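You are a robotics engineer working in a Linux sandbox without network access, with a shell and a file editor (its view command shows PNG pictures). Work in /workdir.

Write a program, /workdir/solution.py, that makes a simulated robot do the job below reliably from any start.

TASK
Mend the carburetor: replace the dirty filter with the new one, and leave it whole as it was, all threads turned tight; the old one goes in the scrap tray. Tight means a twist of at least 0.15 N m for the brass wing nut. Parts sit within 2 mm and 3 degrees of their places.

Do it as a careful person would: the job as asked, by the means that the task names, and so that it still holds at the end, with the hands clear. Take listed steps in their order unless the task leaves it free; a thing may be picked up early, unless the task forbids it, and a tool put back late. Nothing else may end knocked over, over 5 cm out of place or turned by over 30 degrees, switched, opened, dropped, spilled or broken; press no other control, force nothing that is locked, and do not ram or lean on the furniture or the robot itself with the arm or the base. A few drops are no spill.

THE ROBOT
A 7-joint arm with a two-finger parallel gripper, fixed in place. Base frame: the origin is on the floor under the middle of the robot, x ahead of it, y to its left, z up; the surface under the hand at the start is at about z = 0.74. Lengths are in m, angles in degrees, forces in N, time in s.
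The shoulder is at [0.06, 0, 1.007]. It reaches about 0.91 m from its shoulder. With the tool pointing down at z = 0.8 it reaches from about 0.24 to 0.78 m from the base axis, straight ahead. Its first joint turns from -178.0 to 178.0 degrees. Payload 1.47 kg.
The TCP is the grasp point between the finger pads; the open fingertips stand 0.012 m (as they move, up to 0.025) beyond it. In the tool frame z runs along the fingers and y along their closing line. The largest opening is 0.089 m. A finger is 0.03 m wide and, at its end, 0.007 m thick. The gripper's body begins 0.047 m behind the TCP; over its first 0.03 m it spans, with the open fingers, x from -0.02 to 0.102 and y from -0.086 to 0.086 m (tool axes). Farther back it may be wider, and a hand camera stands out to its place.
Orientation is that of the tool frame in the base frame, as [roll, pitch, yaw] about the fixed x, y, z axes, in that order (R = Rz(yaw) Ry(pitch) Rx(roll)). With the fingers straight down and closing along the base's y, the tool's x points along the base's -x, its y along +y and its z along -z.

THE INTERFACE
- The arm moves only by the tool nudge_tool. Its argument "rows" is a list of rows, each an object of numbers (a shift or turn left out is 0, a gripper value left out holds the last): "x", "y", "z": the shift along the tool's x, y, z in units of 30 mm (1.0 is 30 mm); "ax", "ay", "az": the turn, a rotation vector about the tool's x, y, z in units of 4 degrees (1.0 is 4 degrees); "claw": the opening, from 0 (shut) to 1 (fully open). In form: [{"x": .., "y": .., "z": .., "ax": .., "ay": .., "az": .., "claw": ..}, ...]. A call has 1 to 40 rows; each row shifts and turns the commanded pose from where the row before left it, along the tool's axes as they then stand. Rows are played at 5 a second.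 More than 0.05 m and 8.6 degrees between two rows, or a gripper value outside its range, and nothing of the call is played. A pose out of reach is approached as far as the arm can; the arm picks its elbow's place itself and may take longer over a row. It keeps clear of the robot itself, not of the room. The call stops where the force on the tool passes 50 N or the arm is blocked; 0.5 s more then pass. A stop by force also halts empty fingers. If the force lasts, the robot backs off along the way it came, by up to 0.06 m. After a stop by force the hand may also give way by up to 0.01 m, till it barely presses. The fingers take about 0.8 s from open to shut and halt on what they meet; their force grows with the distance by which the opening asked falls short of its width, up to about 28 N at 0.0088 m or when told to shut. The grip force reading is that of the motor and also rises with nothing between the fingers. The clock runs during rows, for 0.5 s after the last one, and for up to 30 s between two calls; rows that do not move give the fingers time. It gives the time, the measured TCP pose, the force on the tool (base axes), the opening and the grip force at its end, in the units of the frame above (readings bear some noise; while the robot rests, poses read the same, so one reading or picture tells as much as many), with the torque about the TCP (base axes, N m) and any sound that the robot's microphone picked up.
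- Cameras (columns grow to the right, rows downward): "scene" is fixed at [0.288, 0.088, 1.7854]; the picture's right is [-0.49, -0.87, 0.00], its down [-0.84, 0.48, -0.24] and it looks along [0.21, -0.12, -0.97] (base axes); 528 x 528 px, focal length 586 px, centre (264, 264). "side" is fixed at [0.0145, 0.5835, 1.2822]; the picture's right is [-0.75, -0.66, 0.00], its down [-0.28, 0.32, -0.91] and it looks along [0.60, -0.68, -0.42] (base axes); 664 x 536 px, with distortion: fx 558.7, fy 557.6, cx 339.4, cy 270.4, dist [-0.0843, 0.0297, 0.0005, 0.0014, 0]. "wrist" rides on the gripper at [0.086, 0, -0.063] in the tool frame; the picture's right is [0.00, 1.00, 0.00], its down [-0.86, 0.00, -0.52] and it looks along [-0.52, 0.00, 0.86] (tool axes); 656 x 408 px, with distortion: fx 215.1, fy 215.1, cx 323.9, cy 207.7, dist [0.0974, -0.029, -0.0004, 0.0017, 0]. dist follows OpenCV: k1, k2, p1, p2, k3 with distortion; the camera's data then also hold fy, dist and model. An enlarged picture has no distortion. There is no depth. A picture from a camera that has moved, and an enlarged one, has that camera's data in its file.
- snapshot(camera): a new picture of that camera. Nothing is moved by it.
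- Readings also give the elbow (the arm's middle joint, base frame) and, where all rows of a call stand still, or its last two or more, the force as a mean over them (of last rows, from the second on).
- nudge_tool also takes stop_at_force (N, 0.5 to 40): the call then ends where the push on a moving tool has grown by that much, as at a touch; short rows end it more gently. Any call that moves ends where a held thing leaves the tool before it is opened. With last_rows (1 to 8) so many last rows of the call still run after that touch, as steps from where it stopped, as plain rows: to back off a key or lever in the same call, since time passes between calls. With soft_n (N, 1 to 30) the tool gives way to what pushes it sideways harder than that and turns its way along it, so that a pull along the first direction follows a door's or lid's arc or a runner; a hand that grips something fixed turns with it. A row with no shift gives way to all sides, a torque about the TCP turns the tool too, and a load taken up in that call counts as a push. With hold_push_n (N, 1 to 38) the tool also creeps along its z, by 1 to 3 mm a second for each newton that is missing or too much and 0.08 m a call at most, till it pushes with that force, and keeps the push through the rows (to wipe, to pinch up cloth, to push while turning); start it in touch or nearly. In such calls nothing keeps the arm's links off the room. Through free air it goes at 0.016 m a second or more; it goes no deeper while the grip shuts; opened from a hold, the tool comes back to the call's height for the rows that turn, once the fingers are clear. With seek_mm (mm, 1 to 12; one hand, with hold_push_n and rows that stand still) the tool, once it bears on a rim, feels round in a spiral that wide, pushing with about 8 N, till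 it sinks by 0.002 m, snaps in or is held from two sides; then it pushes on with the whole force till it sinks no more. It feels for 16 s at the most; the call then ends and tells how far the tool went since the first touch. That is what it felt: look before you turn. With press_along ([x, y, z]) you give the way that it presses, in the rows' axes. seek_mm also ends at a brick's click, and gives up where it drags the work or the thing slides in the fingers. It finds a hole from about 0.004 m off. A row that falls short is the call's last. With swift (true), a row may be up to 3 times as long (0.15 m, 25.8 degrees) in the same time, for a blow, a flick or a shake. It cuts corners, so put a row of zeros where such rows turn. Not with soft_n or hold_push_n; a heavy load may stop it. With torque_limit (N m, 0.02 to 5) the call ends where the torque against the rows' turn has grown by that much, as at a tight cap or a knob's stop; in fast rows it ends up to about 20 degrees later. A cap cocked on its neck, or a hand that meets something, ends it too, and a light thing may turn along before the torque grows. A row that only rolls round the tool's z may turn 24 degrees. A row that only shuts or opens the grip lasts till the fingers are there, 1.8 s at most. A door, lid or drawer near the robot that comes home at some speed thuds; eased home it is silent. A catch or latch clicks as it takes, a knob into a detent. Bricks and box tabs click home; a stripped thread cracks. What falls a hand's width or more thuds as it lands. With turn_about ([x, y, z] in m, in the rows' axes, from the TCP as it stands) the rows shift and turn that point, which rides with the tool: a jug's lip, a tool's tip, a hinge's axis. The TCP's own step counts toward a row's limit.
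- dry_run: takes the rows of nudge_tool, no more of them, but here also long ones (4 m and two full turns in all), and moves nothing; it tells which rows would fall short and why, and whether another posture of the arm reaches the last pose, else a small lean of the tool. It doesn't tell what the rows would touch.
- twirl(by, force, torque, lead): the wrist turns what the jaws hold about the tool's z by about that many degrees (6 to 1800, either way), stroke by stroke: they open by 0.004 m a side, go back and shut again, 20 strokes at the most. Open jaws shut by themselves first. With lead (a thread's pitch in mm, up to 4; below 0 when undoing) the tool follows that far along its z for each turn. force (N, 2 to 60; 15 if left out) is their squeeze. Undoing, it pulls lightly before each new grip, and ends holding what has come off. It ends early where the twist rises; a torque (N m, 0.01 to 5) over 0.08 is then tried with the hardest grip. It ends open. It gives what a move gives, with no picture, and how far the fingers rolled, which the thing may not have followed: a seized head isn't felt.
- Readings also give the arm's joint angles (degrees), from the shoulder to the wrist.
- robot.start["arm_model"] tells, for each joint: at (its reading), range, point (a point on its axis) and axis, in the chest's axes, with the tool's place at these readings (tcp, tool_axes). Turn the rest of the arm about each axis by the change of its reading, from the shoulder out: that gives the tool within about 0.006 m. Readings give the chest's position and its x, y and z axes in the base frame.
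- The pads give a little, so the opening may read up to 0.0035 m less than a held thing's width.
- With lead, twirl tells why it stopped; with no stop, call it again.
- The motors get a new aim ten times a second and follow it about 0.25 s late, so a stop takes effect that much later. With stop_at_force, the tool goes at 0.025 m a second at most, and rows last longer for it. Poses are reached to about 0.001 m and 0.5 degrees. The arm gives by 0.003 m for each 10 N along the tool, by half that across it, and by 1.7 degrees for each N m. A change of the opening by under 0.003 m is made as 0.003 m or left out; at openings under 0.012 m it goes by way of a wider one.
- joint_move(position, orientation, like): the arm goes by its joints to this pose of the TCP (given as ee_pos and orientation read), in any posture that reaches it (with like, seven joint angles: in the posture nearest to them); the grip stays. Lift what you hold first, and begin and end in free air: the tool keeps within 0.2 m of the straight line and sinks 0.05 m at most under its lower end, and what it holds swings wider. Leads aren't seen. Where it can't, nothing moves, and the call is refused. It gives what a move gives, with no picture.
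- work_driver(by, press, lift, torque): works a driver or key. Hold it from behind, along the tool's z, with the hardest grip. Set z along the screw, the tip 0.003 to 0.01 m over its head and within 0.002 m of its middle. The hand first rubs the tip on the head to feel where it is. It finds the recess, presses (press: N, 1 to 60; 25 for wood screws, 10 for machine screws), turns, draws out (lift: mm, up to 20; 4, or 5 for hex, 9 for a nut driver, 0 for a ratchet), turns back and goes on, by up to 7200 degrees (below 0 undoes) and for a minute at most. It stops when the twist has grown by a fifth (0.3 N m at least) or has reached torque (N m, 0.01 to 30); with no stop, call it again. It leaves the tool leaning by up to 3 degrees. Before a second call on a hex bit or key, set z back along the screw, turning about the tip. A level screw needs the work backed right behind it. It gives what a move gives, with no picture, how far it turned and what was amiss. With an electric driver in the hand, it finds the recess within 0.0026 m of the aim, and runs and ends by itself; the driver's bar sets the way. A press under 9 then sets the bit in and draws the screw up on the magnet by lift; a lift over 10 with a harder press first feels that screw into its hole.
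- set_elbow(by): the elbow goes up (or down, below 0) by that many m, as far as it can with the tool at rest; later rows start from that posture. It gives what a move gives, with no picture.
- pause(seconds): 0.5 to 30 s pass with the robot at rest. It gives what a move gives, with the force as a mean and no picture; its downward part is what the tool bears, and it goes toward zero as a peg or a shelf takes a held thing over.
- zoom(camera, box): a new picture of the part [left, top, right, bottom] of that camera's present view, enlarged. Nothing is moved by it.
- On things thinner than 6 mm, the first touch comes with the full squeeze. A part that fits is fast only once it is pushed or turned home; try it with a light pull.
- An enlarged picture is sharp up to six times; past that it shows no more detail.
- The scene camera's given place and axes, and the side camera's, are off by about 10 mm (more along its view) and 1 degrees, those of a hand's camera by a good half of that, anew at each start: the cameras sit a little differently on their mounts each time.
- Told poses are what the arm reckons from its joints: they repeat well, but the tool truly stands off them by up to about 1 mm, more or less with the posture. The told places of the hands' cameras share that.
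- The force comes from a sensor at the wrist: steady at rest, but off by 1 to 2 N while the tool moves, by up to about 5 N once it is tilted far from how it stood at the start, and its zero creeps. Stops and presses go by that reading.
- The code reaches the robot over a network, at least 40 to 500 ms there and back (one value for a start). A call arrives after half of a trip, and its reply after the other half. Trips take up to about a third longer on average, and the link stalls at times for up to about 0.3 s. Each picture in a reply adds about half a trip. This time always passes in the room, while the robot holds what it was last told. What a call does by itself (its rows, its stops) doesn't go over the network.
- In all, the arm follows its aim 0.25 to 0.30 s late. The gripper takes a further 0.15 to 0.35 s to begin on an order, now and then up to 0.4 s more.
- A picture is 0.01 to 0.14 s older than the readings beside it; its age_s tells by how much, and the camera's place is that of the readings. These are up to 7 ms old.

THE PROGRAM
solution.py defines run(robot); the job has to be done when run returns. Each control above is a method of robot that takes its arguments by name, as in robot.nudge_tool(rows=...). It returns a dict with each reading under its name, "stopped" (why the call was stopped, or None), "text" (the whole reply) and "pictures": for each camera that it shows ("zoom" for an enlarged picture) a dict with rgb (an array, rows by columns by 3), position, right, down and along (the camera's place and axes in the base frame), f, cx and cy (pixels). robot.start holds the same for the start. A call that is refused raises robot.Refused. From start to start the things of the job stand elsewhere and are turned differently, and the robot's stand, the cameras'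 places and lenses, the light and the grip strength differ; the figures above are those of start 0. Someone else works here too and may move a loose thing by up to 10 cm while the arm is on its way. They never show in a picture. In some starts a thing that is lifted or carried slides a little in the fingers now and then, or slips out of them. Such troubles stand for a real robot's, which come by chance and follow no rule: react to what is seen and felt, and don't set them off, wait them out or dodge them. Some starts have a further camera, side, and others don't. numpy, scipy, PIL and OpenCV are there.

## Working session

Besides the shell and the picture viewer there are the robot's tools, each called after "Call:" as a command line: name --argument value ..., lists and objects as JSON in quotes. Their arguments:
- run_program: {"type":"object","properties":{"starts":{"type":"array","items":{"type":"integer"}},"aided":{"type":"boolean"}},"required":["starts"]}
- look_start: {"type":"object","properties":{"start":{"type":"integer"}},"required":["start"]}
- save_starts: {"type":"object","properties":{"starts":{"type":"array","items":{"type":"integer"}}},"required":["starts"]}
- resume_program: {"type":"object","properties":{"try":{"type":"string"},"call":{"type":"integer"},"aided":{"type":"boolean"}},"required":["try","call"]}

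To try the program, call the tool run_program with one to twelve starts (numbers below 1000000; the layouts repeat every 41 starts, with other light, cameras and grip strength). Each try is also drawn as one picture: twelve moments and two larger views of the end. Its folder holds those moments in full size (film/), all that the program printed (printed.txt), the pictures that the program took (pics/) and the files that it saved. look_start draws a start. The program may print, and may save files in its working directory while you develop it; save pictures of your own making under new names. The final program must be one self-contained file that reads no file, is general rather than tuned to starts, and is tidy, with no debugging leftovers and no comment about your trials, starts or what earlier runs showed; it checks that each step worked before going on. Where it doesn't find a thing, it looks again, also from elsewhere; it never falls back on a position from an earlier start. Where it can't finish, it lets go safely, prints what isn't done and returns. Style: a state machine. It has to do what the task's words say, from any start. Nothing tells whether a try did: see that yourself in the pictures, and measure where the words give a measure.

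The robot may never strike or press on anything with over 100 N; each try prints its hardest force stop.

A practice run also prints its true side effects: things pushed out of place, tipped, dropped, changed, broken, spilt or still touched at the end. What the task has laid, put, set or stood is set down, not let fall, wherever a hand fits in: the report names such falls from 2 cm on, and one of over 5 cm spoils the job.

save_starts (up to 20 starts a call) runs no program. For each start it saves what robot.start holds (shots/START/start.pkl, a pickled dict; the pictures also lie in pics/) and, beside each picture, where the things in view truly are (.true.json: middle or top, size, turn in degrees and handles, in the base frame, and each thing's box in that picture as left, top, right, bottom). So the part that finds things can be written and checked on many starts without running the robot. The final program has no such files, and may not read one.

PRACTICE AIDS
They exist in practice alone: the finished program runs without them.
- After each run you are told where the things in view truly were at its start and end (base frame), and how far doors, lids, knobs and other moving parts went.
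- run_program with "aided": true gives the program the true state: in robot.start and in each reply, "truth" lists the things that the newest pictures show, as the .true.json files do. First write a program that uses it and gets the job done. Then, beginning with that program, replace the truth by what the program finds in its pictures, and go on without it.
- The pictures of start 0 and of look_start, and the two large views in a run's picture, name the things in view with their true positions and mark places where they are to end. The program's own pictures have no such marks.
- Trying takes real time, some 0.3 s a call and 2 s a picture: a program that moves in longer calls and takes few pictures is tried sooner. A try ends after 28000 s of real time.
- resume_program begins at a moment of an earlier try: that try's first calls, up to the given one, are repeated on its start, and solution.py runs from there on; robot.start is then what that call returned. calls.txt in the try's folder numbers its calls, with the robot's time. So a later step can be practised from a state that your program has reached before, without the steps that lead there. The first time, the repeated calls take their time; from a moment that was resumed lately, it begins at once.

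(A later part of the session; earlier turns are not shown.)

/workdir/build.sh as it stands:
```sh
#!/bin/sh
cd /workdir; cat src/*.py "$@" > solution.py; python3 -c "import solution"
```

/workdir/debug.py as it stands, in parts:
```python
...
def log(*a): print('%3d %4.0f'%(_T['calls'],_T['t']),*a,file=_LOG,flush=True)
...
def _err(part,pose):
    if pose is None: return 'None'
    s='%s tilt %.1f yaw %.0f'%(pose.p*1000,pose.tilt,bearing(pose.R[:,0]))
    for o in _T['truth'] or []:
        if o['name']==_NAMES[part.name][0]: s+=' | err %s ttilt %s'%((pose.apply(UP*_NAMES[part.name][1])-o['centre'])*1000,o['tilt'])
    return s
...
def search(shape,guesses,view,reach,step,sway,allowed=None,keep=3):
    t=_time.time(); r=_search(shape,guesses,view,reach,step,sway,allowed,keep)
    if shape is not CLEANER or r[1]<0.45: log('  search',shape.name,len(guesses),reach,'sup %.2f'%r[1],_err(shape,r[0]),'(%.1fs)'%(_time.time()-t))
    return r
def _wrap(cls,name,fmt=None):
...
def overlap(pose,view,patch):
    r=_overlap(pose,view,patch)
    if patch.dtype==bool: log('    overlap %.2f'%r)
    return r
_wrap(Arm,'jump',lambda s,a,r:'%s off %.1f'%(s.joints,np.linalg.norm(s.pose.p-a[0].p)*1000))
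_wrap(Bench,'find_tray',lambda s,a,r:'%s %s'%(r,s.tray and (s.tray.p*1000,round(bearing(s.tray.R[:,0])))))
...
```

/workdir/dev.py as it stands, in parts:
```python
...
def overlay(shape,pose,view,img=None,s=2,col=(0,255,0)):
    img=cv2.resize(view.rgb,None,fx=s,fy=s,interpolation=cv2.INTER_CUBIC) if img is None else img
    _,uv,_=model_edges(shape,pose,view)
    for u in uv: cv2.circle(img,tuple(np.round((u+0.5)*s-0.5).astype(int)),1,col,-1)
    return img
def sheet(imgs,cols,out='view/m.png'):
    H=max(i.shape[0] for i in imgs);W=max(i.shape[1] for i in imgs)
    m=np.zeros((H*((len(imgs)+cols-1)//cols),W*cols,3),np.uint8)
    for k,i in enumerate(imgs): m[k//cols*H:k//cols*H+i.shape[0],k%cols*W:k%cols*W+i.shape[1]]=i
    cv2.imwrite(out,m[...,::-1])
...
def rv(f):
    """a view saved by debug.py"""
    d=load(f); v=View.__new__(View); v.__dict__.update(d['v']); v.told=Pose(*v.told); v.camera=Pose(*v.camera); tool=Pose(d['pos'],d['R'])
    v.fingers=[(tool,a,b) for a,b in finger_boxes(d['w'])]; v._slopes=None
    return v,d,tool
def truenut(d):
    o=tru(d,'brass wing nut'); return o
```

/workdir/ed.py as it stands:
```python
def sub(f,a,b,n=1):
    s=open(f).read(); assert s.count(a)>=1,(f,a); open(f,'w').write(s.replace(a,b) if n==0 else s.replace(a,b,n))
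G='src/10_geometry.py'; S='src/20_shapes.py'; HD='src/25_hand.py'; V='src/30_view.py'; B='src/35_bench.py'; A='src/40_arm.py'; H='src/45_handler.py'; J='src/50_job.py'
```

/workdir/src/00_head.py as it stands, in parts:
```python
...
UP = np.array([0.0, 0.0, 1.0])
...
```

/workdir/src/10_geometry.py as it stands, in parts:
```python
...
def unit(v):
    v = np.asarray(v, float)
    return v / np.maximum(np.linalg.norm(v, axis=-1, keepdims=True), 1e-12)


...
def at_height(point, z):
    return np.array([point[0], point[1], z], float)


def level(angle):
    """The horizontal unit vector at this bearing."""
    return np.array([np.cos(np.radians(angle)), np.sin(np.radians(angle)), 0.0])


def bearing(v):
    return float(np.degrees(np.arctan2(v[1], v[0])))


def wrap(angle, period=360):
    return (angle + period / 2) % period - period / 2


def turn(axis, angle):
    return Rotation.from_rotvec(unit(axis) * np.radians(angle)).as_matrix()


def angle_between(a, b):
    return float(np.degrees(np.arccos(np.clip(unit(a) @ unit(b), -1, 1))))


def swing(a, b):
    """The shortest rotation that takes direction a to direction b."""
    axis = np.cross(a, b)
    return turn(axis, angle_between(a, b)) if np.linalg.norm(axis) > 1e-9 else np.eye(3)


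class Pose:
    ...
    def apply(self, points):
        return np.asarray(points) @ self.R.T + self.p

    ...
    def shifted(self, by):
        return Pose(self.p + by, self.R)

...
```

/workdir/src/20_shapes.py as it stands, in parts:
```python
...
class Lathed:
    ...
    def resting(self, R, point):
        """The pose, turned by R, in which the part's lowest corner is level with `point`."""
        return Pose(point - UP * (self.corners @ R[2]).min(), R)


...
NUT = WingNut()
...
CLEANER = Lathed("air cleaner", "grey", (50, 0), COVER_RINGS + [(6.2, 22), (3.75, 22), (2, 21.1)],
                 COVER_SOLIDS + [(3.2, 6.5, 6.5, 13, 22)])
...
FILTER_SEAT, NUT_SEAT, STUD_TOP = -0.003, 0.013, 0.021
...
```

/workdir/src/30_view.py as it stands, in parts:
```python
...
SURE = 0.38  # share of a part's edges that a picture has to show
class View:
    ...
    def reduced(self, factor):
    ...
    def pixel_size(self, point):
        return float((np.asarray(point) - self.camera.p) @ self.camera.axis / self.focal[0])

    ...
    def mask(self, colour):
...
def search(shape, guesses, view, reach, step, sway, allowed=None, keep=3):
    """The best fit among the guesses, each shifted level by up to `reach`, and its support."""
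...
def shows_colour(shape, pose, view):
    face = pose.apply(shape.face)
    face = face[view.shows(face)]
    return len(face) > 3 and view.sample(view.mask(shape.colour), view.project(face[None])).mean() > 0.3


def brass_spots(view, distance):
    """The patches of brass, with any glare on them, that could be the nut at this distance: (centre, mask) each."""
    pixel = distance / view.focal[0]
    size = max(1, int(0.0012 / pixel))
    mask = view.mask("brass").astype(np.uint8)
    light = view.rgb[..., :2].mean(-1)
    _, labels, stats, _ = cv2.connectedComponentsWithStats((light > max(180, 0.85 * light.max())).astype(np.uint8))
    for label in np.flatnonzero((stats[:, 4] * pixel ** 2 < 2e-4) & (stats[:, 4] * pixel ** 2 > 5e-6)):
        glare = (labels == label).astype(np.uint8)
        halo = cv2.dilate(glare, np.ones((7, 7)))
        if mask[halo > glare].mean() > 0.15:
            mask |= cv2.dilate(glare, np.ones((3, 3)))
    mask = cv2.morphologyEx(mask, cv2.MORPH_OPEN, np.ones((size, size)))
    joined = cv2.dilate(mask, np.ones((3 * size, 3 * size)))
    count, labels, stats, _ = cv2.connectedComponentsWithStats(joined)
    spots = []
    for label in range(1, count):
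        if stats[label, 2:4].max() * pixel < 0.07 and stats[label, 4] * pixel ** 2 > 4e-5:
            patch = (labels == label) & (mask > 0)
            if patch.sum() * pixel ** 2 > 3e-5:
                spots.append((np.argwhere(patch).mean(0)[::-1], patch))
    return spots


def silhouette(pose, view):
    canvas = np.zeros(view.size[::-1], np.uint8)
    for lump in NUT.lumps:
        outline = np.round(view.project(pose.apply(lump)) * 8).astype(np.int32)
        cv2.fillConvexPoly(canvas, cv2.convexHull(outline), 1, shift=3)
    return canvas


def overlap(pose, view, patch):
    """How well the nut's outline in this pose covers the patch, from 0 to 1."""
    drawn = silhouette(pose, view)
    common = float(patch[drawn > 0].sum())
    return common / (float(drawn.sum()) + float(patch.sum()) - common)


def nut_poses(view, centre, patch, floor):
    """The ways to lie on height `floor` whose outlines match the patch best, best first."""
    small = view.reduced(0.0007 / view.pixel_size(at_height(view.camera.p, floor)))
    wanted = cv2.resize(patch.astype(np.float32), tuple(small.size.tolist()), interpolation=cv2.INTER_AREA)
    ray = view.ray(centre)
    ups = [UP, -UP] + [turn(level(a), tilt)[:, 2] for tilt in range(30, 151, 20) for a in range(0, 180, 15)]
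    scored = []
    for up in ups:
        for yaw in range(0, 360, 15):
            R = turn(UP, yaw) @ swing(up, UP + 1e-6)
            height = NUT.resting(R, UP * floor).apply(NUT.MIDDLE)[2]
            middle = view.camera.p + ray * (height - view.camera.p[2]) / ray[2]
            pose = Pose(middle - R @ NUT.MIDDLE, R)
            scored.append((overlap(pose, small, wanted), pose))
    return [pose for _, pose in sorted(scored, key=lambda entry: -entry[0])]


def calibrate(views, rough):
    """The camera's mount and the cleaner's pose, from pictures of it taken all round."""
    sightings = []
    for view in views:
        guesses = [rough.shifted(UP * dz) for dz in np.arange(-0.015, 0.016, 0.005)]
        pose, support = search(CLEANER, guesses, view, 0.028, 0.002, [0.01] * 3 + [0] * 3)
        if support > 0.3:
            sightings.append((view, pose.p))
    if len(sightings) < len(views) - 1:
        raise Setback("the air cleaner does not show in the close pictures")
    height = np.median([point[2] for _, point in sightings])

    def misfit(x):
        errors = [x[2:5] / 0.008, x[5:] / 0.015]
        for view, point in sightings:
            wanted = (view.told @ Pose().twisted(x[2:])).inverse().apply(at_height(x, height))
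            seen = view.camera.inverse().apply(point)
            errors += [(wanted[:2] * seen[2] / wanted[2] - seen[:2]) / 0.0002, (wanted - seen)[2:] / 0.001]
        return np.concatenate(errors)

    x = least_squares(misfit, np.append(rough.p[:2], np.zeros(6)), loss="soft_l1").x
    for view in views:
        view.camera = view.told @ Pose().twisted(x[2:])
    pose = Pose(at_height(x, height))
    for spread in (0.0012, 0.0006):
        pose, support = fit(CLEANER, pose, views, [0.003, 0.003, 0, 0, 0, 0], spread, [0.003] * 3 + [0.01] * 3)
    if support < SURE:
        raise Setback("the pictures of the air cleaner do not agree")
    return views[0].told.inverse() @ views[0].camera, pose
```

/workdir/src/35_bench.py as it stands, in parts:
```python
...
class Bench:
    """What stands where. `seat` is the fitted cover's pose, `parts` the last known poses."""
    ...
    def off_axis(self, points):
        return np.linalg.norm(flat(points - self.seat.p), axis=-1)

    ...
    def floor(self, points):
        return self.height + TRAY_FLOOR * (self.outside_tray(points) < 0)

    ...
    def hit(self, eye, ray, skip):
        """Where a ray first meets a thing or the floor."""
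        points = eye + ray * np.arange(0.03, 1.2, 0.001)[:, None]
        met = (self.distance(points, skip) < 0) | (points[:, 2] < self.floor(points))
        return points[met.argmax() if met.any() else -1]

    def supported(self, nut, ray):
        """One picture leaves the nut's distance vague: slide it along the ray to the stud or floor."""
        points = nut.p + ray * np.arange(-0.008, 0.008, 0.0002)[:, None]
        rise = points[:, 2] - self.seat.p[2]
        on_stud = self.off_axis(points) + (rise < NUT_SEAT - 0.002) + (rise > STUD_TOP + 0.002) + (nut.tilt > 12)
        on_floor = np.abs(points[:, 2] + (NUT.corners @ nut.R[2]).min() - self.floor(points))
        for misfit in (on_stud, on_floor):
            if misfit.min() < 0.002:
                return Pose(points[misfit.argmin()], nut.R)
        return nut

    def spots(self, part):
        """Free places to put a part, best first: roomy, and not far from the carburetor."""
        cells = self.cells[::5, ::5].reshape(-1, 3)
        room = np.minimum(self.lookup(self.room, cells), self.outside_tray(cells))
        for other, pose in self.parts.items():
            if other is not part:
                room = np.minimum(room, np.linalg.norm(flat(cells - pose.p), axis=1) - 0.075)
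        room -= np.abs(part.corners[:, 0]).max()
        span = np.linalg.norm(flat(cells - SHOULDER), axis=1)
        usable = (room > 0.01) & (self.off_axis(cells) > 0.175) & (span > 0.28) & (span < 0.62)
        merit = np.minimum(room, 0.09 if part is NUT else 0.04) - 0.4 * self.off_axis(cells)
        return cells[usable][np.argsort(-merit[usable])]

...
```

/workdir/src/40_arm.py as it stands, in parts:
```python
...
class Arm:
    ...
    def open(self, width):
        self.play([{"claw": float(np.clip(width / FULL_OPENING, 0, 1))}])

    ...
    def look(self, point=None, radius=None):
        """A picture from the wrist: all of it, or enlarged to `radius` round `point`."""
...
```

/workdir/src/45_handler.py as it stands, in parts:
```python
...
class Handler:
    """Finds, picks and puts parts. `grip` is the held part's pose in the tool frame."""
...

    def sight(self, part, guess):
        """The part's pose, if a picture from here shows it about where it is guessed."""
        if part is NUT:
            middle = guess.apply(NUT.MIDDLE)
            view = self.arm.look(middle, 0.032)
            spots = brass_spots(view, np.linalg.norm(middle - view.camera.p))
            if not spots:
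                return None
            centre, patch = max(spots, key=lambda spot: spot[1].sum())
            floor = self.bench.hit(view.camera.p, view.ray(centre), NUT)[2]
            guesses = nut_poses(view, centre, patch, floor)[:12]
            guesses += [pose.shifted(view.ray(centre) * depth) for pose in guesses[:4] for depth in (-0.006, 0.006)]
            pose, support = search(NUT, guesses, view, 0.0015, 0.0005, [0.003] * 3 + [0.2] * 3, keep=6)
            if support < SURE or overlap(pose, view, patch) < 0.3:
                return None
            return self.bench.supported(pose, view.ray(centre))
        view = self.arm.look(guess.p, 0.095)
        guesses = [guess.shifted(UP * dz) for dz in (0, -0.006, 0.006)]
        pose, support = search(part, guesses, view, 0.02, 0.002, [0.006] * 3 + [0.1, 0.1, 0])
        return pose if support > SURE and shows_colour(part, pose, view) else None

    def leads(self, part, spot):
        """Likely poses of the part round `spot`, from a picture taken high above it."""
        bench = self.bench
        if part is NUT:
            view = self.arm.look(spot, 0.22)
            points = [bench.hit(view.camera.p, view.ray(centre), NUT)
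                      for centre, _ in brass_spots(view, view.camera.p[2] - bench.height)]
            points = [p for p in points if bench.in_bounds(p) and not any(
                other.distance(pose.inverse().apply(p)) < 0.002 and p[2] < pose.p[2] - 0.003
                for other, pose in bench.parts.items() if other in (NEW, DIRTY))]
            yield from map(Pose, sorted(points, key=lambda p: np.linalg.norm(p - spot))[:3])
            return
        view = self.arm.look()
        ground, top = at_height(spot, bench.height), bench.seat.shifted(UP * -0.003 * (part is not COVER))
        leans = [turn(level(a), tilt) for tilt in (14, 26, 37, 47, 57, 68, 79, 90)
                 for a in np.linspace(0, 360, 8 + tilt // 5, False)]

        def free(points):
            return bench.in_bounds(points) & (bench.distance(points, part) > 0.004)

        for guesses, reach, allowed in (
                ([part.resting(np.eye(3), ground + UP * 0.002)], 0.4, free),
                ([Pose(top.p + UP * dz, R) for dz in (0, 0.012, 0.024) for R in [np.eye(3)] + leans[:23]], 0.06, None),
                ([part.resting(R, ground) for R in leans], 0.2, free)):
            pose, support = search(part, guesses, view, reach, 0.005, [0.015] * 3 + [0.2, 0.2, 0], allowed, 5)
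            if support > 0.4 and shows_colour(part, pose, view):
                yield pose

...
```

```bash
cd /workdir; for s in 0 5; do echo == $s; grep -v "stop [0-9]*: the force" runs/022_start$s/log.txt | grep -v overlap | grep -B6 -A2 "UNSCREW" | cut -c1-150 | tail -n +7 | head -24; done; echo;  sed -n '/left the tool/,$p' runs/022_start5/log.txt | grep -v "stop " | cut -c1-150 | head -70
```

```text
== 0
 43   67   search wing nut 20 0.0015 sup 0.23 [598.4  25.6 912.8] tilt 34.0 yaw 70 | err [ 9.   0.9 14.9] ttilt 0 (0.2s)
 43   67  hunt wing nut 
--
469  681  lower [589.8  20.  902.5] head 142 slack 0 -> -0.4 mm F [ 0.3 -0.3  0.6]
478  698 TIGHTEN
480  700   search wing nut 20 0.0015 sup 0.63 [590.1  19.7 901. ] tilt 0.5 yaw -107 | err [ 0.1 -0.3 -0.5] ttilt 0 (0.2s)
482  703  jump [ 11.4  10.9 -10.   99.3   1.8  69.9 108.8] off 0.7
592  920    stop 40: the torque grew by the amount a [589.9  19.2 922.1] F [1.1, -1.0, 0.0] T -0.06
604  931   search wing nut 20 0.0015 sup 0.40 [588.7  17.1 899.7] tilt 6.4 yaw -75 | err [-0.4 -2.4  3.2] ttilt 0 (0.3s)
604  931 UNSCREW
605  931   search wing nut 20 0.0015 sup 0.39 [588.7  17.2 899.7] tilt 6.3 yaw -75 | err [-0.4 -2.4  3.2] ttilt 0 (0.3s)
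738 1152   search wing nut 21 0.006 sup 0.54 [589.6  21.1 905.2] tilt 0.4 yaw 99 | err [-0.3  0.1 -0.3] ttilt 1 (0.4s)
--
968 1464  lower [589.8  20.  902.5] head 142 slack 0 -> -0.8 mm F [-0.1 -0.7  0.5]
977 1482 TIGHTEN
979 1483   search wing nut 20 0.0015 sup 0.51 [589.8  18.7 902.4] tilt 3.3 yaw 77 | err [-0.6 -1.   0.8] ttilt 0 (0.2s)
981 1486  jump [  4.4  11.   -2.6  99.2   0.8  70.  109.4] off 0.9
1080 1692    stop 40: the torque grew by the amount a [589.8  19.  922.3] F [1.1, -1.8, 0.2] T -0.02
1099 1708   search wing nut 20 0.0015 sup 0.38 [589.6  18.  898.3] tilt 5.9 yaw 75 | err [-1.1 -1.4  2.8] ttilt 0 (0.3s)
1099 1708 UNSCREW
1100 1708   search wing nut 20 0.0015 sup 0.39 [589.6  18.2 898.3] tilt 5.5 yaw 75 | err [-1.1 -1.4  2.7] ttilt 0 (0.2s)
1237 1935   search wing nut 21 0.006 sup 0.54 [589.6  20.9 905.5] tilt 0.3 yaw 99 | err [-0.5 -0.1 -1. ] ttilt 0 (0.6s)
== 5
 40   62 UNSCREW
 43   67   search wing nut 20 0.0015 sup 0.58 [ 571.4 -332.7  894.5] tilt 0.8 yaw 45 | err [-1.5 -0.7 -2. ] ttilt 0 (0.2s)
160  271   search wing nut 21 0.006 sup 0.51 [ 570.9 -334.7  904.4] tilt 1.1 yaw 63 | err [-0.2 -1.8 -1.1] ttilt 1 (0.6s)
--
437  648  lower [ 572.  -333.1  902.8] head 107 slack 0 -> -0.3 mm F [ 0.   1.2 -0.4]
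446  666 TIGHTEN
448  667   search wing nut 20 0.0015 sup 0.59 [ 572.8 -332.8  900. ] tilt 0.7 yaw -153 | err [-0.1 -0.8 -1.5] ttilt 0 (0.2s)
450  671  jump [-29.7  28.   -4.5  75.    2.   77.1 108.7] off 0.4
561  879    stop 4: the torque grew by the amount as [ 572.6 -332.9  923.2] F [0.6, 2.1, -0.2] T -0.05
574  891   search wing nut 20 0.0015 sup 0.39 [ 570.8 -335.1  899.5] tilt 8.1 yaw -134 | err [-2.6 -2.   2.9] ttilt 0 (0.3s)
574  891 UNSCREW
575  891   search wing nut 20 0.0015 sup 0.40 [ 570.7 -335.   899.3] tilt 8.5 yaw 45 | err [-2.7 -1.8  2.7] ttilt 0 (0.5s)
718 1128   search wing nut 21 0.006 sup 0.54 [ 570.8 -335.3  904.8] tilt 0.4 yaw 63 | err [-1.2 -2.2 -1.7] ttilt 0 (0.5s)

874 1353 !! SETBACK stopped in row 6: the held thing left the tool
874 1353  recover
879 1359 START_NUT
879 1359  hunt wing nut 
884 1366  jump [-27.1  -4.9   0.6 124.4   0.1  60.4  59.9] off 0.1
887 1369   search wing nut 20 0.0015 sup 0.54 [ 452.4 -194.4  739.2] tilt 0.9 yaw -33 | err [-0.6 -0.3 -1.3] ttilt 0 (0.3s)
887 1369     overlap 0.88
887 1369  pick wing nut
893 1378   search wing nut 20 0.0015 sup 0.46 [ 452.1 -194.7  739.6] tilt 0.5 yaw 147 | err [-1.  -0.6 -0.9] ttilt 0 (0.2s)
893 1378     overlap 0.78
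905 1394   search wing nut 21 0.006 sup 0.43 [ 451.9 -195.4  740.5] tilt 0.4 yaw 147 | err [-1.2 -0.3 -0. ] ttilt 0 (0.3s)
905 1394  measure_grip [-0.4  0.6 28.7] lean 14.6 w 12.9
906 1397  park
915 1405   search wing nut 21 0.006 sup 0.55 [ 452.1 -193.9  799.4] tilt 0.3 yaw 150 | err [-0.9 -0.9 -0.1] ttilt 0 (0.3s)
915 1405  measure_grip [-0.5  0.6 28.6] lean 14.8 w 12.9
924 1420  lower [ 452.  -193.1  740.3] head 330 slack 0 -> 0.2 mm F [-0.5  2.2 -0.7]
927 1424 START_NUT
929 1425   search wing nut 20 0.0015 sup 0.55 [ 452.3 -193.7  738.5] tilt 0.8 yaw 151 | err [-0.8 -0.8 -2. ] ttilt 0 (0.2s)
929 1425     overlap 0.79
929 1425  pick wing nut
933 1429   search wing nut 20 0.0015 sup 0.51 [ 448.3 -191.3  736.2] tilt 23.5 yaw 150 | err [-1.8 -0.  -5. ] ttilt 0 (0.2s)
933 1429     overlap 0.72
939 1436   search wing nut 20 0.0015 sup 0.54 [ 452.5 -193.7  739.4] tilt 0.5 yaw -29 | err [-0.5 -0.6 -1.1] ttilt 0 (0.2s)
939 1436     overlap 0.90
945 1444   search wing nut 20 0.0015 sup 0.50 [ 448.3 -191.6  736.8] tilt 23.6 yaw 150 | err [-1.8 -0.3 -4.4] ttilt 0 (0.2s)
945 1444     overlap 0.72
951 1451   search wing nut 20 0.0015 sup 0.55 [ 452.4 -193.7  739.1] tilt 0.3 yaw 151 | err [-0.6 -0.6 -1.4] ttilt 0 (0.2s)
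951 1451     overlap 0.87
957 1458   search wing nut 20 0.0015 sup 0.50 [ 448.4 -191.3  736.6] tilt 23.6 yaw 150 | err [-1.7 -0.  -4.6] ttilt 0 (0.2s)
957 1458     overlap 0.72
957 1458 !! SETBACK the wing nut does not stay where it was seen
957 1458  recover
961 1464 START_NUT
962 1464   search wing nut 20 0.0015 sup 0.57 [ 452.4 -193.7  744.3] tilt 179.0 yaw 151 | err [ -0.5  -0.8 -13.2] ttilt 0 (0.2s)
962 1464     overlap 0.71
962 1464  pick wing nut
968 1474   search wing nut 20 0.0015 sup 0.54 [ 452.5 -194.5  739.7] tilt 1.0 yaw 150 | err [-0.4 -1.4 -0.8] ttilt 0 (0.2s)
968 1474     overlap 0.94
974 1484   search wing nut 20 0.0015 sup 0.49 [ 448.2 -191.2  739.6] tilt 31.7 yaw 150 | err [-0.9 -0.5 -2.2] ttilt 0 (0.2s)
974 1484     overlap 0.68
980 1491   search wing nut 20 0.0015 sup 0.58 [ 451.8 -193.2  737.4] tilt 2.3 yaw -29 | err [-1.5  0.  -3.1] ttilt 0 (0.2s)
980 1491     overlap 0.83
986 1500   search wing nut 20 0.0015 sup 0.51 [ 447.8 -190.9  736.6] tilt 29.8 yaw 150 | err [-1.6 -0.1 -5. ] ttilt 0 (0.2s)
986 1500     overlap 0.69
992 1507   search wing nut 20 0.0015 sup 0.56 [ 452.3 -193.8  739. ] tilt 0.3 yaw -29 | err [-0.7 -0.7 -1.5] ttilt 0 (0.2s)
992 1507     overlap 0.89
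992 1507 !! SETBACK the wing nut does not stay where it was seen
992 1507  recover
996 1513 START_NUT
1001 1520   search wing nut 20 0.0015 sup 0.53 [ 452.7 -193.1  738.9] tilt 0.8 yaw 150 | err [-0.3 -0.2 -1.6] ttilt 0 (0.2s)
1001 1520     overlap 0.89
1001 1520  pick wing nut
1007 1529   search wing nut 20 0.0015 sup 0.51 [ 452.5 -194.   739.6] tilt 0.5 yaw 150 | err [-0.6 -1.  -0.9] ttilt 0 (0.2s)
1007 1529     overlap 0.78
1019 1545   search wing nut 21 0.006 sup 0.46 [ 452.3 -194.5  740.4] tilt 0.5 yaw 150 | err [-0.8 -0.5 -0.1] ttilt 0 (0.3s)
1019 1545  measure_grip [-1.   0.9 29.4] lean 14.7 w 12.9
1020 1548  park
1029 1556   search wing nut 21 0.006 sup 0.55 [ 452.2 -193.5  800. ] tilt 0.2 yaw 150 | err [-0.7 -0.5  0.5] ttilt 0 (0.3s)
1029 1556  measure_grip [-1.1  0.5 29.3] lean 15.0 w 12.9
1038 1571  lower [ 452.  -193.1  740.3] head 330 slack 0 -> -0.1 mm F [-0.5  2.2  0. ]
1041 1575 START_NUT
1043 1576   search wing nut 20 0.0015 sup 0.55 [ 452.3 -192.7  739.3] tilt 0.6 yaw 150 | err [-0.8 -0.7 -1.2] ttilt 0 (0.2s)
1043 1576     overlap 0.80
1043 1576  pick wing nut
1047 1580   search wing nut 20 0.0015 sup 0.49 [ 451.6 -192.3  735.6] tilt 1.6 yaw -30 | err [-1.1 -0.3 -4.9] ttilt 0 (0.2s)
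1047 1580     overlap 0.74
1054 1591   search wing nut 21 0.006 sup 0.45 [ 452.1 -192.9  740.2] tilt 0.4 yaw -30 | err [-0.9 -0.9 -0.3] ttilt 0 (0.3s)
1054 1591  measure_grip [-1.1  0.8 28.7] lean 14.6 w 12.9
1055 1594  park
1064 1602   search wing nut 21 0.006 sup 0.54 [ 451.5 -193.1  800.2] tilt 0.3 yaw -31 | err [-1.5 -0.1 -0.3] ttilt 0 (0.3s)
```

```bash
cd /workdir && cat > t10.py <<'EOF'
from dev import *
ims=[]
for f in ('022_start0/v043','022_start0/v604','022_start5/v574','022_start5/v933','022_start5/v962','022_start5/v1047'):
    v,d,tool=rv('runs/%s.pkl'%f); o=truenut(d); sp=brass_spots(v,np.linalg.norm(v.camera.p-o['centre']))
    e=Pose(np.array(o['centre'])-UP*0.0088,turn(UP,o['yaw']))
    q,s=search(NUT,[e],v,0.0015,0.0005,[0.003]*3+[0.2]*3); c,p=max(sp,key=lambda s:s[1].sum())
    print(f,len(sp),(q.p-e.p)*1000,q.tilt,s,overlap(q,v,p),v.camera.p-e.p)
    im=overlay(NUT,q,v,s=1); cs,_=cv2.findContours(p.astype(np.uint8),cv2.RETR_LIST,1); cv2.drawContours(im,cs,-1,(255,0,0),1)
    ims.append(im[:,100:556])
sheet(ims,3)
EOF
python3 t10.py
```

```text
022_start0/v043 1 [-0.91 -0.36 -1.49] 1.2001921007457255 0.6337914434085942 0.6517570201780728 [0.08 0.   0.13]
022_start0/v604 1 [-0.01  0.24 -0.88] 0.39613700691728504 0.6394811681955499 0.7352611750330924 [-0.02 -0.08  0.15]
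022_start5/v574 1 [-0.39 -0.68 -0.87] 1.090341847565536 0.5696010252790945 0.738107629853232 [-0.08 -0.05  0.17]
022_start5/v933 1 [-0.35 -0.9  -0.18] 0.279636213996502 0.4886773463024686 0.7724648731075047 [ 0.04 -0.03  0.18]
022_start5/v962 1 [ 0.17 -0.94 -0.63] 1.4280269731228765 0.5630506044753311 0.792521300094667 [ 0.03 -0.02  0.24]
022_start5/v1047 1 [-0.64 -0.68  0.33] 0.6285623028995403 0.48260027792377025 0.7918349525161008 [ 0.04 -0.03  0.18]
```

View /workdir/view/m.png

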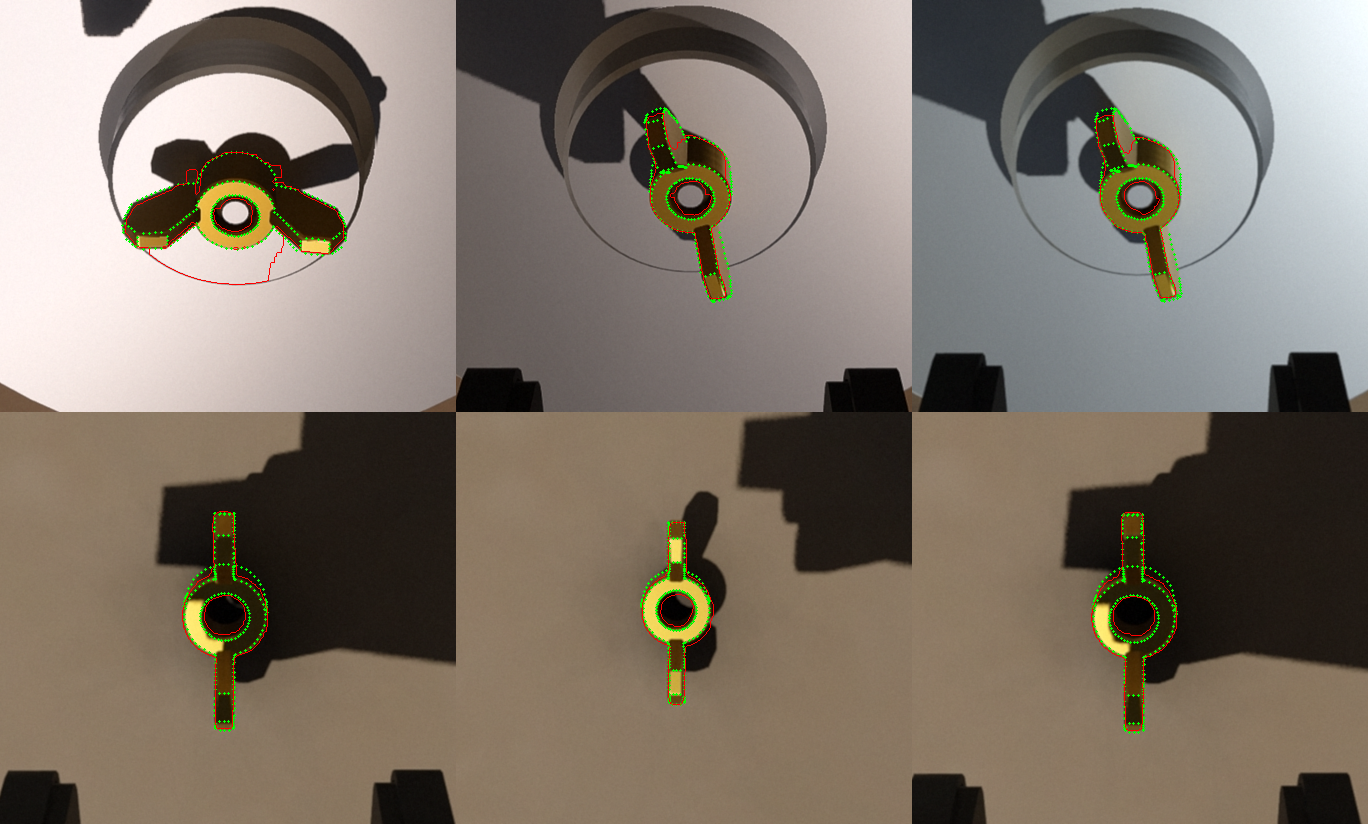

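```bash
cd /workdir && python3 - <<'EOF'
from ed import *
sub(V,"if mask[halo > glare].mean() > 0.15:","if mask[halo > glare].mean() > 0.35:")
s=open(V).read(); a=s.index("def nut_poses("); b=s.index("def calibrate(")
s=s[:a]+'''def nut_poses(view, centre, patch, floor):
    """Ways to lie on height `floor` whose outlines match the patch."""
    small = view.reduced(0.0006 / view.pixel_size(at_height(view.camera.p, floor)))
    wanted = cv2.resize(patch.astype(np.float32), tuple(small.size.tolist()), interpolation=cv2.INTER_AREA)

    def lying(R, pixel):
        ray, height = view.ray(pixel), NUT.resting(R, UP * floor).apply(NUT.MIDDLE)[2]
        return Pose(view.camera.p + ray * (height - view.camera.p[2]) / ray[2] - R @ NUT.MIDDLE, R)

    def rated(R):
        drawn = np.argwhere(silhouette(lying(R, centre), small))
        off = (drawn.mean(0)[::-1] + 0.5) * view.size / small.size - 0.5 - centre if len(drawn) else 0
        pose = lying(R, centre - off)
        return overlap(pose, small, wanted), pose

    def improved(entry):
        for angle in (8, 4, 2):
            turns = [turn(axis, sign * angle) for axis in np.eye(3) for sign in (-1, 1)]
            for _ in range(2):
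                entry = max([entry] + [rated(R @ entry[1].R) for R in turns], key=lambda e: e[0])
        return entry[1]

    def ranked(ups, step):
        return sorted((rated(turn(UP, yaw) @ swing(up, UP + 1e-6)) for up in ups for yaw in range(0, 360, step)),
                      key=lambda entry: -entry[0])

    stable = [ranked([up], 4)[0][1] for up in (UP, -UP, level(74), level(106))]
    leaning = ranked([turn(level(a), tilt)[:, 2] for tilt in range(25, 156, 26) for a in range(0, 180, 20)], 15)
    return stable, [improved(entry) for entry in leaning[:6]]


'''+s[b:]
open(V,'w').write(s)
s=open(H).read(); a=s.index("    def sight("); b=s.index("    def leads(")
s=s[:a]+'''    def sight(self, part, guess):
        """The part's pose, if a picture from here shows it about where it is guessed."""
        if part is NUT:
            return self.sight_nut(self.arm.look(guess.apply(NUT.MIDDLE), 0.032), guess)
        view = self.arm.look(guess.p, 0.095)
        guesses = [guess.shifted(UP * dz) for dz in (0, -0.006, 0.006)]
        pose, support = search(part, guesses, view, 0.02, 0.002, [0.006] * 3 + [0.1, 0.1, 0])
        return pose if support > SURE and shows_colour(part, pose, view) else None

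    def sight_nut(self, view, guess):
        """One picture may fit several poses; those in which the nut would stay are preferred."""
        bench = self.bench
        spots = brass_spots(view, np.linalg.norm(guess.p - view.camera.p))
        if not spots:
            return None
        centre, patch = max(spots, key=lambda spot: spot[1].sum())
        ray = view.ray(centre)
        stable, leaning = nut_poses(view, centre, patch, bench.hit(view.camera.p, ray, NUT)[2])
        groups = [([guess], 0.08, 0.05), (stable, 0.05, 0.05), (leaning, 0, 0.2)]
        if np.linalg.norm(guess.p - bench.seat.p) < 0.04:
            groups.append(([Pose(bench.seat.p + UP * height, turn(UP, yaw)) for yaw in range(0, 180, 4)
                            for height in np.linspace(NUT_SEAT, STUD_TOP, 4)], 0.08, 0.05))
        best, most = None, 0
        for guesses, bonus, lean in groups:
            pose, support = search(NUT, guesses, view, 0.0015, 0.0005, [0.003] * 3 + [lean, lean, 0.1], keep=4)
            if support > SURE and overlap(pose, view, patch) > 0.4 and support + bonus > most:
                best, most = bench.supported(pose, ray), support + bonus
        return best

'''+s[b:]
open(H,'w').write(s)
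EOF
cat > t12.py <<'EOF'
from dev import *
import re,multiprocessing as mp
cases=[]
for lg in sorted(glob.glob('runs/0[12]*/log.txt')):
    txt=open(lg).read(); m=re.search(r'seat \[ *([-\d.]+) +([-\d.]+) +([-\d.]+)',txt)
    if not m: continue
    seat=np.array([float(x) for x in m.groups()])/1000; seen=set()
    for l in txt.split('\n'):
        if re.search('search wing nut (20|16) ',l):
            f=lg[:-7]+'v%03d.pkl'%int(l.split()[0]); v,d,tool=rv(f); o=truenut(d)
            if not o: continue
            key=(tuple(np.round(v.camera.p*50)),tuple(o['centre']),o['yaw']//10)
            if key in seen or v.camera.p[2]>1.25: continue
            seen.add(key); cases.append((f,seat))
def one(c):
    f,seat=c; v,d,tool=rv(f); o=truenut(d); t=time.time()
    h=Handler(None,Bench(Pose(seat)))
    q=h.sight_nut(v,Pose(np.array(o['centre'])+[0.004,0.003,-0.006],turn(UP,o['yaw']+50)))
    if q is None: return f,None,o
    return f,((q.apply(UP*0.0085)-o['centre'])*1000,q.tilt,wrap(bearing(q.R[:,0])-o['yaw'],180),angle_between(v.camera.p-q.p,UP),time.time()-t),o
with mp.Pool(2) as p: res=p.map(one,cases)
bad=0
for f,r,o in res:
    if r is None or np.abs(r[0]).max()>2.2 or abs(r[1]-o['tilt'])>5 or (o['tilt']<5 and abs(r[2])>4): print(f,r and (r[0],np.round(r[1:],1)),o['centre'],o['tilt']); bad+=1
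E=np.array([r[0] for f,r,o in res if r]); print(len(res),bad,E.mean(0),E.std(0),np.mean([r[4] for f,r,o in res if r]))
EOF
python3 t12.py
```

```text
runs/020_start6/v033.pkl (array([-0.38,  2.83, -0.27]), array([ 1. ,  0.4, 29.4,  1.1])) [0.64, 0.07, 0.905] 0
runs/020_start6/v358.pkl (array([-0.82,  2.96, -0.34]), array([ 0.8,  0.3, 27.2,  1.2])) [0.64, 0.07, 0.91] 0
runs/020_start6/v448.pkl (array([-0.6 ,  2.89, -0.63]), array([ 1. , -0.1, 27.5,  1.1])) [0.64, 0.07, 0.905] 0
runs/022_start3/v056.pkl None [0.59, 0.07, 0.905] 0
118 4 [-0.33  0.02 -0.4 ] [0.53 0.91 0.46] 0.9424623036995913
```

```bash
cd /workdir && tail -qn1 runs/02[02]*/log.txt; grep -E "search (cover|dirty|new)" runs/020_start6/log.txt | cut -c1-130 | head -12; sed -n 1,16p runs/022_start3/log.txt | cut -c1-140; cat > t10.py <<'EOF'
from dev import *
ims=[]
for f in ('022_start3/v056','020_start6/v033'):
    v,d,tool=rv('runs/%s.pkl'%f); o=truenut(d); sp=brass_spots(v,np.linalg.norm(v.camera.p-o['centre']))
    im=v.rgb.copy()
    for c,p in sp: cs,_=cv2.findContours(p.astype(np.uint8),cv2.RETR_LIST,1); cv2.drawContours(im,cs,-1,(255,0,0),1)
    ims.append(im)
sheet(ims,2)
EOF
python3 t10.py
```

```text
174  309 seat [589.8  19.9 882.9] mount [3.  0.1 8.5] twist 0.0
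465  815 seat [588.9  70.2 882.4] mount [ 2.2 -1.2  7.2] twist 0.26999999999999996
367  584 seat [ 572.  -333.2  882.9] mount [  2.1   3.3 -10.6] twist 0.0
454  780 seat [639.5  73.  882.6] mount [ 3.   5.3 -6.8] twist 0.27
409  721 seat [590.1 121.1 883.2] mount [-3.5 -1.2  2.1] twist 0.0
412  706 seat [590.4  20.9 883.3] mount [ 0.9  0.3 -8.3] twist 0.31
1598 2505 seat [589.8  20.  883. ] mount [ 2.7 -0.1  8.4] twist 0.28
630 1009 seat [588.9  70.1 882.4] mount [ 2.6 -1.1  7.3] twist 0.26999999999999996
1204 1787 seat [ 572.  -333.1  883.3] mount [  2.3   3.7 -10.9] twist 0.26999999999999996
569 1032 seat [590.  121.2 883.3] mount [-3.2 -1.   1.9] twist 0.32999999999999996
 30   48   search new filter 1 0.6 sup 0.72 [549.4 276.9 784.5] tilt 0.0 yaw 0 | err [-2.6  1.9  0. ] ttilt 0 (0.3s)
145  264   search cover 3 0.02 sup 0.71 [638.8  73.5 883.4] tilt 0.1 yaw 0 | err [-1.2  3.5  0.4] ttilt 0 (0.2s)
148  268   search cover 3 0.02 sup 0.65 [639.4  73.  882.9] tilt 0.1 yaw 0 | err [-0.6  3.  -0.1] ttilt 0 (0.2s)
156  281   search cover 5 0.012 sup 0.62 [639.6  73.4 882.8] tilt 0.2 yaw 0 | err [-0.4  2.3 -0.2] ttilt 0 (0.2s)
164  292   search cover 1 0.4 sup 0.47 [458.4 -42.5 741.2] tilt 21.2 yaw 1 | err [-181.4 -113.5 -142. ] ttilt 0 (0.3s)
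164  292   search cover 72 0.06 sup 0.66 [639.8  73.6 882.1] tilt 1.5 yaw -0 | err [-0.2  3.7 -0.9] ttilt 0 (1.8s)
166  296   search cover 3 0.02 sup 0.70 [639.   73.6 883.6] tilt 0.1 yaw 0 | err [-1.   3.6  0.6] ttilt 0 (0.2s)
169  300   search cover 3 0.02 sup 0.65 [639.6  72.9 883. ] tilt 0.1 yaw 0 | err [-0.4  2.9  0. ] ttilt 0 (0.2s)
177  312   search cover 5 0.012 sup 0.61 [639.5  73.5 882.8] tilt 0.1 yaw 0 | err [-0.4  2.5 -0.2] ttilt 0 (0.2s)
185  323   search cover 5 0.012 sup 0.70 [339.9 -67.6 806.2] tilt 0.1 yaw -15 | err [-0.1  1.4  0.2] ttilt 0 (0.2s)
195  338   search cover 3 0.02 sup 0.63 [339.7 -67.  747.3] tilt 0.2 yaw -15 | err [-0.3  2.   0.3] ttilt 0 (0.3s)
198  344   search dirty filter 3 0.02 sup 0.53 [639.7  73.7 880.7] tilt 1.2 yaw 0 | err [-0.7  3.9  0.2] ttilt 0 (0.2s)
  2    1 FIND_CARBURETOR
  3    5  jump [  0.7 -14.9  -0.7 102.3   0.   92.5   0.1] off 0.8
 35   57    stop 28: the force on the tool changed b [539.9  63.4 906.5] F [-0.5, 0.0, 1.0] T 0.01
 36   58 MAP_BENCH
 40   64  find_tray True (array([ 588.9, -185.9,  739.4]), 0)
 40   64   search new filter 1 0.6 sup 0.71 [537.8 332.7 784.2] tilt 0.0 yaw 0 | err [-0.2  0.7 -0.3] ttilt 0 (0.2s)
 40   64 UNSCREW
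 42   70  jump [  8.3  12.1  -0.8 100.4   0.3  67.7  -0.3] off 0.6
 44   71   search wing nut 20 0.0015 sup 0.26 [598.3  76.5 912.7] tilt 29.7 yaw 73 | err [ 8.6  2.3 15.1] ttilt 0 (0.2s)
 44   71  hunt wing nut 
 50   79   search wing nut 20 0.0015 sup 0.29 [590.9  70.3 906.6] tilt 112.1 yaw -81 | err [-6.7 -1.8 -1.6] ttilt 0 (0.2s)
 56   87   search wing nut 20 0.0015 sup 0.27 [594.2  61.9 910.6] tilt 64.3 yaw -56 | err [ 4.1 -0.4  9.3] ttilt 0 (0.2s)
 68  104   search wing nut 20 0.0015 sup 0.60 [588.5  70.4 897.3] tilt 0.5 yaw 90 | err [-1.6  0.5  0.8] ttilt 0 (0.2s)
 68  104     overlap 0.73
141  234    stop 5: the force on the tool changed by [589.8  68.7 925.2] F [0.8, -1.7, 0.5] T -0.01
152  253    stop 4: the force on the tool changed by [589.7  69.1 926. ] F [2.1, -1.7, 0.1] T 0.01
```

View /workdir/view/m.png

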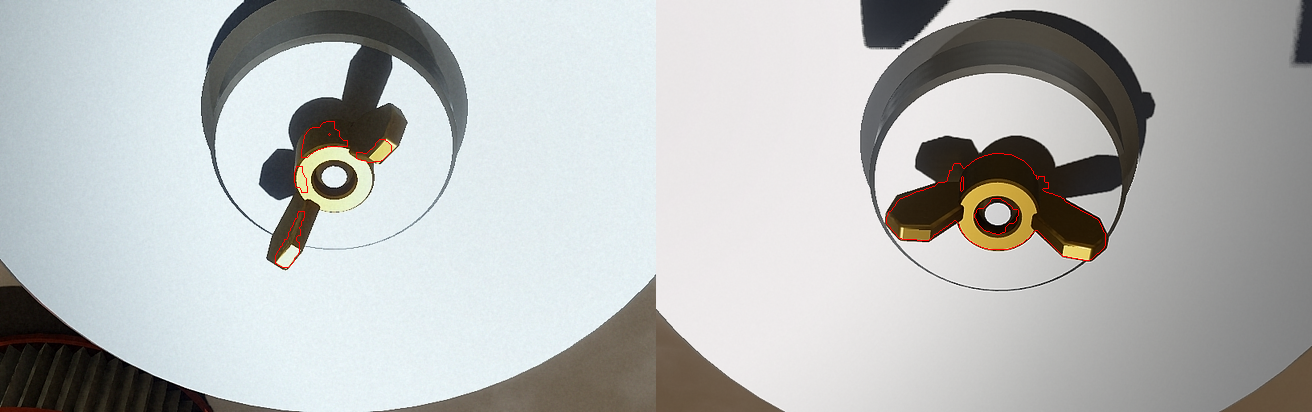

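```bash
cd /workdir && python3 - <<'EOF'
from ed import *
s=open(H).read(); a=s.index("    def sight_nut("); b=s.index("    def leads(")
s=s[:a]+'''    def sight_nut(self, view, guess):
        """One picture may fit several poses; those in which the nut would stay are preferred."""
        bench = self.bench
        groups, patch = [([guess], 0.08, 0.05)], np.zeros(view.size[::-1], bool)
        if np.linalg.norm(guess.p - bench.seat.p) < 0.04:
            groups.append(([Pose(bench.seat.p + UP * height, turn(UP, yaw)) for yaw in range(0, 180, 4)
                            for height in np.linspace(NUT_SEAT, STUD_TOP, 4)], 0.08, 0.05))
        spots = brass_spots(view, np.linalg.norm(guess.p - view.camera.p))
        if spots:
            centre, patch = max(spots, key=lambda spot: spot[1].sum())
            stable, leaning = nut_poses(view, centre, patch, bench.hit(view.camera.p, view.ray(centre), NUT)[2])
            groups += [(stable, 0.05, 0.05), (leaning, 0, 0.2)]
        best, most = None, 0
        for guesses, bonus, lean in groups:
            pose, support = search(NUT, guesses, view, 0.0015, 0.0005, [0.003] * 3 + [lean, lean, 0.1], keep=4)
            if support > SURE and (support > 0.5 or overlap(pose, view, patch) > 0.4) and support + bonus > most:
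                best, most = bench.supported(pose, view.camera.p), support + bonus
        return best

'''+s[b:]
open(H,'w').write(s)
sub(B,'''    def supported(self, nut, ray):
        """One picture leaves the nut's distance vague: slide it along the ray to the stud or floor."""
        points = nut.p + ray *''','''    def supported(self, nut, eye):
        """One picture leaves the nut's distance vague: slide it along the ray to the stud or floor."""
        points = nut.p + unit(nut.apply(NUT.MIDDLE) - eye) *''')
sub(B,"usable = (room > 0.01) & (self.off_axis(cells) > 0.175) & (span > 0.28) & (span < 0.62)","usable = (room > 0.01) & (self.off_axis(cells) > (0.22 if part is NUT else 0.175)) & (span > 0.28) & (span < 0.62)")
sub('debug.py',"    if shape is not CLEANER or r[1]<0.45:","    if shape is NUT and reach<0.002: return r\n    if shape is not CLEANER or r[1]<0.45:")
sub('debug.py',"    if patch.dtype==bool: log('    overlap %.2f'%r)\n","")
sub('debug.py',"_wrap(Arm,'jump'","_wrap(Handler,'sight_nut',lambda s,a,r:_err(NUT,r))\n_wrap(Arm,'jump'")
EOF
./build.sh debug.py; python3 t12.py | tail -2; for s in 5 0 7 3; do echo == $s; grep -v "stop \|jump\|overlap" runs/022_start$s/log.txt | sed -n '/FIT_COVER/,/START_NUT/p' | grep -B2 -A7 -m1 SETBACK | cut -c1-140; done
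```

```text
runs/020_start6/v448.pkl (array([-0.6 ,  2.89, -0.63]), array([ 1. , -0.1, 27.5,  1.1])) [0.64, 0.07, 0.905] 0
118 3 [-0.34  0.02 -0.41] [0.53 0.9  0.47] 0.9002782773163359
== 5
319  492  pick cover
323  496   search cover 3 0.02 sup 0.53 [ 292.1 -293.1  747.3] tilt 0.3 yaw -15 | err [-0.9 -0.1  0.3] ttilt 0 (0.2s)
332  510 !! SETBACK the fingers missed the cover
332  510  recover
337  516 FIT_COVER
338  516   search cover 3 0.02 sup 0.08 [ 272.4 -307.7  748.7] tilt 1.5 yaw -15 | err [ 33.4 -49.8   1.7] ttilt 0 (0.2s)
338  516  hunt cover 
342  521   search cover 1 0.4 sup 0.63 [ 237.9 -259.7  746.6] tilt 5.2 yaw -0 | err [-1.3 -1.9 -0.4] ttilt 0 (0.3s)
347  527   search cover 3 0.02 sup 0.55 [ 238.3 -258.6  747.9] tilt 0.4 yaw 0 | err [-0.8 -0.6  0.9] ttilt 0 (0.2s)
347  527  pick cover
== 0
367  546   search cover 12 0.012 sup 0.60 [309.4 161.  746.6] tilt 0.1 yaw 30 | err [-0.6 -0.  -0.4] ttilt 0 (0.3s)
367  546  measure_grip [-0.6 -0.4 26.6] lean 0.0 w 42.0
369  550 !! SETBACK stopped in row 3: the held thing left the tool
369  550  recover
374  556 FIT_COVER
374  556  hunt cover 
378  559   search cover 1 0.4 sup 0.64 [308.  160.6 745.5] tilt 6.1 yaw -0 | err [ 1.1  1.9 -1.5] ttilt 0 (0.3s)
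382  564   search cover 3 0.02 sup 0.63 [307.2 158.9 747.1] tilt 0.1 yaw 0 | err [ 0.2 -0.1  0.1] ttilt 0 (0.2s)
382  564  pick cover
386  568   search cover 3 0.02 sup 0.62 [307.1 158.8 747. ] tilt 0.1 yaw 0 | err [ 0.1 -0.2  0. ] ttilt 0 (0.2s)
== 7
316  567   search cover 12 0.012 sup 0.64 [490.  281.8 747. ] tilt 0.1 yaw 15 | err [-0.   0.8 -0. ] ttilt 0 (0.3s)
316  567  measure_grip [ 0.2 -0.7 25.6] lean 0.0 w 41.6
317  570 !! SETBACK stopped in row 8: the held thing left the tool
317  570  recover
322  577 FIT_COVER
322  577  hunt cover 
326  582   search cover 1 0.4 sup 0.69 [490.1 283.4 745. ] tilt 4.2 yaw -0 | err [ 0.2  2.6 -2. ] ttilt 0 (0.3s)
330  588   search cover 3 0.02 sup 0.65 [489.6 282.  747.5] tilt 0.1 yaw 0 | err [-0.4  1.   0.5] ttilt 0 (0.2s)
330  588  pick cover
334  592   search cover 3 0.02 sup 0.64 [489.9 281.8 747.3] tilt 0.1 yaw 0 | err [-0.1  0.8  0.3] ttilt 0 (0.2s)
== 3
370  580   search cover 12 0.012 sup 0.65 [389.  230.5 746.6] tilt 0.1 yaw 29 | err [-1.  -0.5 -0.4] ttilt 0 (0.3s)
370  580  measure_grip [ 0.1 -0.4 26.4] lean 0.0 w 41.9
371  582 !! SETBACK stopped in row 6: the held thing left the tool
371  582  recover
376  589 FIT_COVER
376  589  hunt cover 
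380  593   search cover 1 0.4 sup 0.64 [389.4 233.1 744.1] tilt 5.1 yaw -0 | err [-0.5  1.3 -2.9] ttilt 0 (0.3s)
384  599   search cover 3 0.02 sup 0.70 [389.2 231.4 746.7] tilt 0.1 yaw 0 | err [-0.8 -0.6 -0.3] ttilt 0 (0.2s)
384  599  pick cover
388  604   search cover 3 0.02 sup 0.67 [389.2 231.3 746.6] tilt 0.1 yaw 0 | err [-0.8 -0.6 -0.4] ttilt 0 (0.2s)
```

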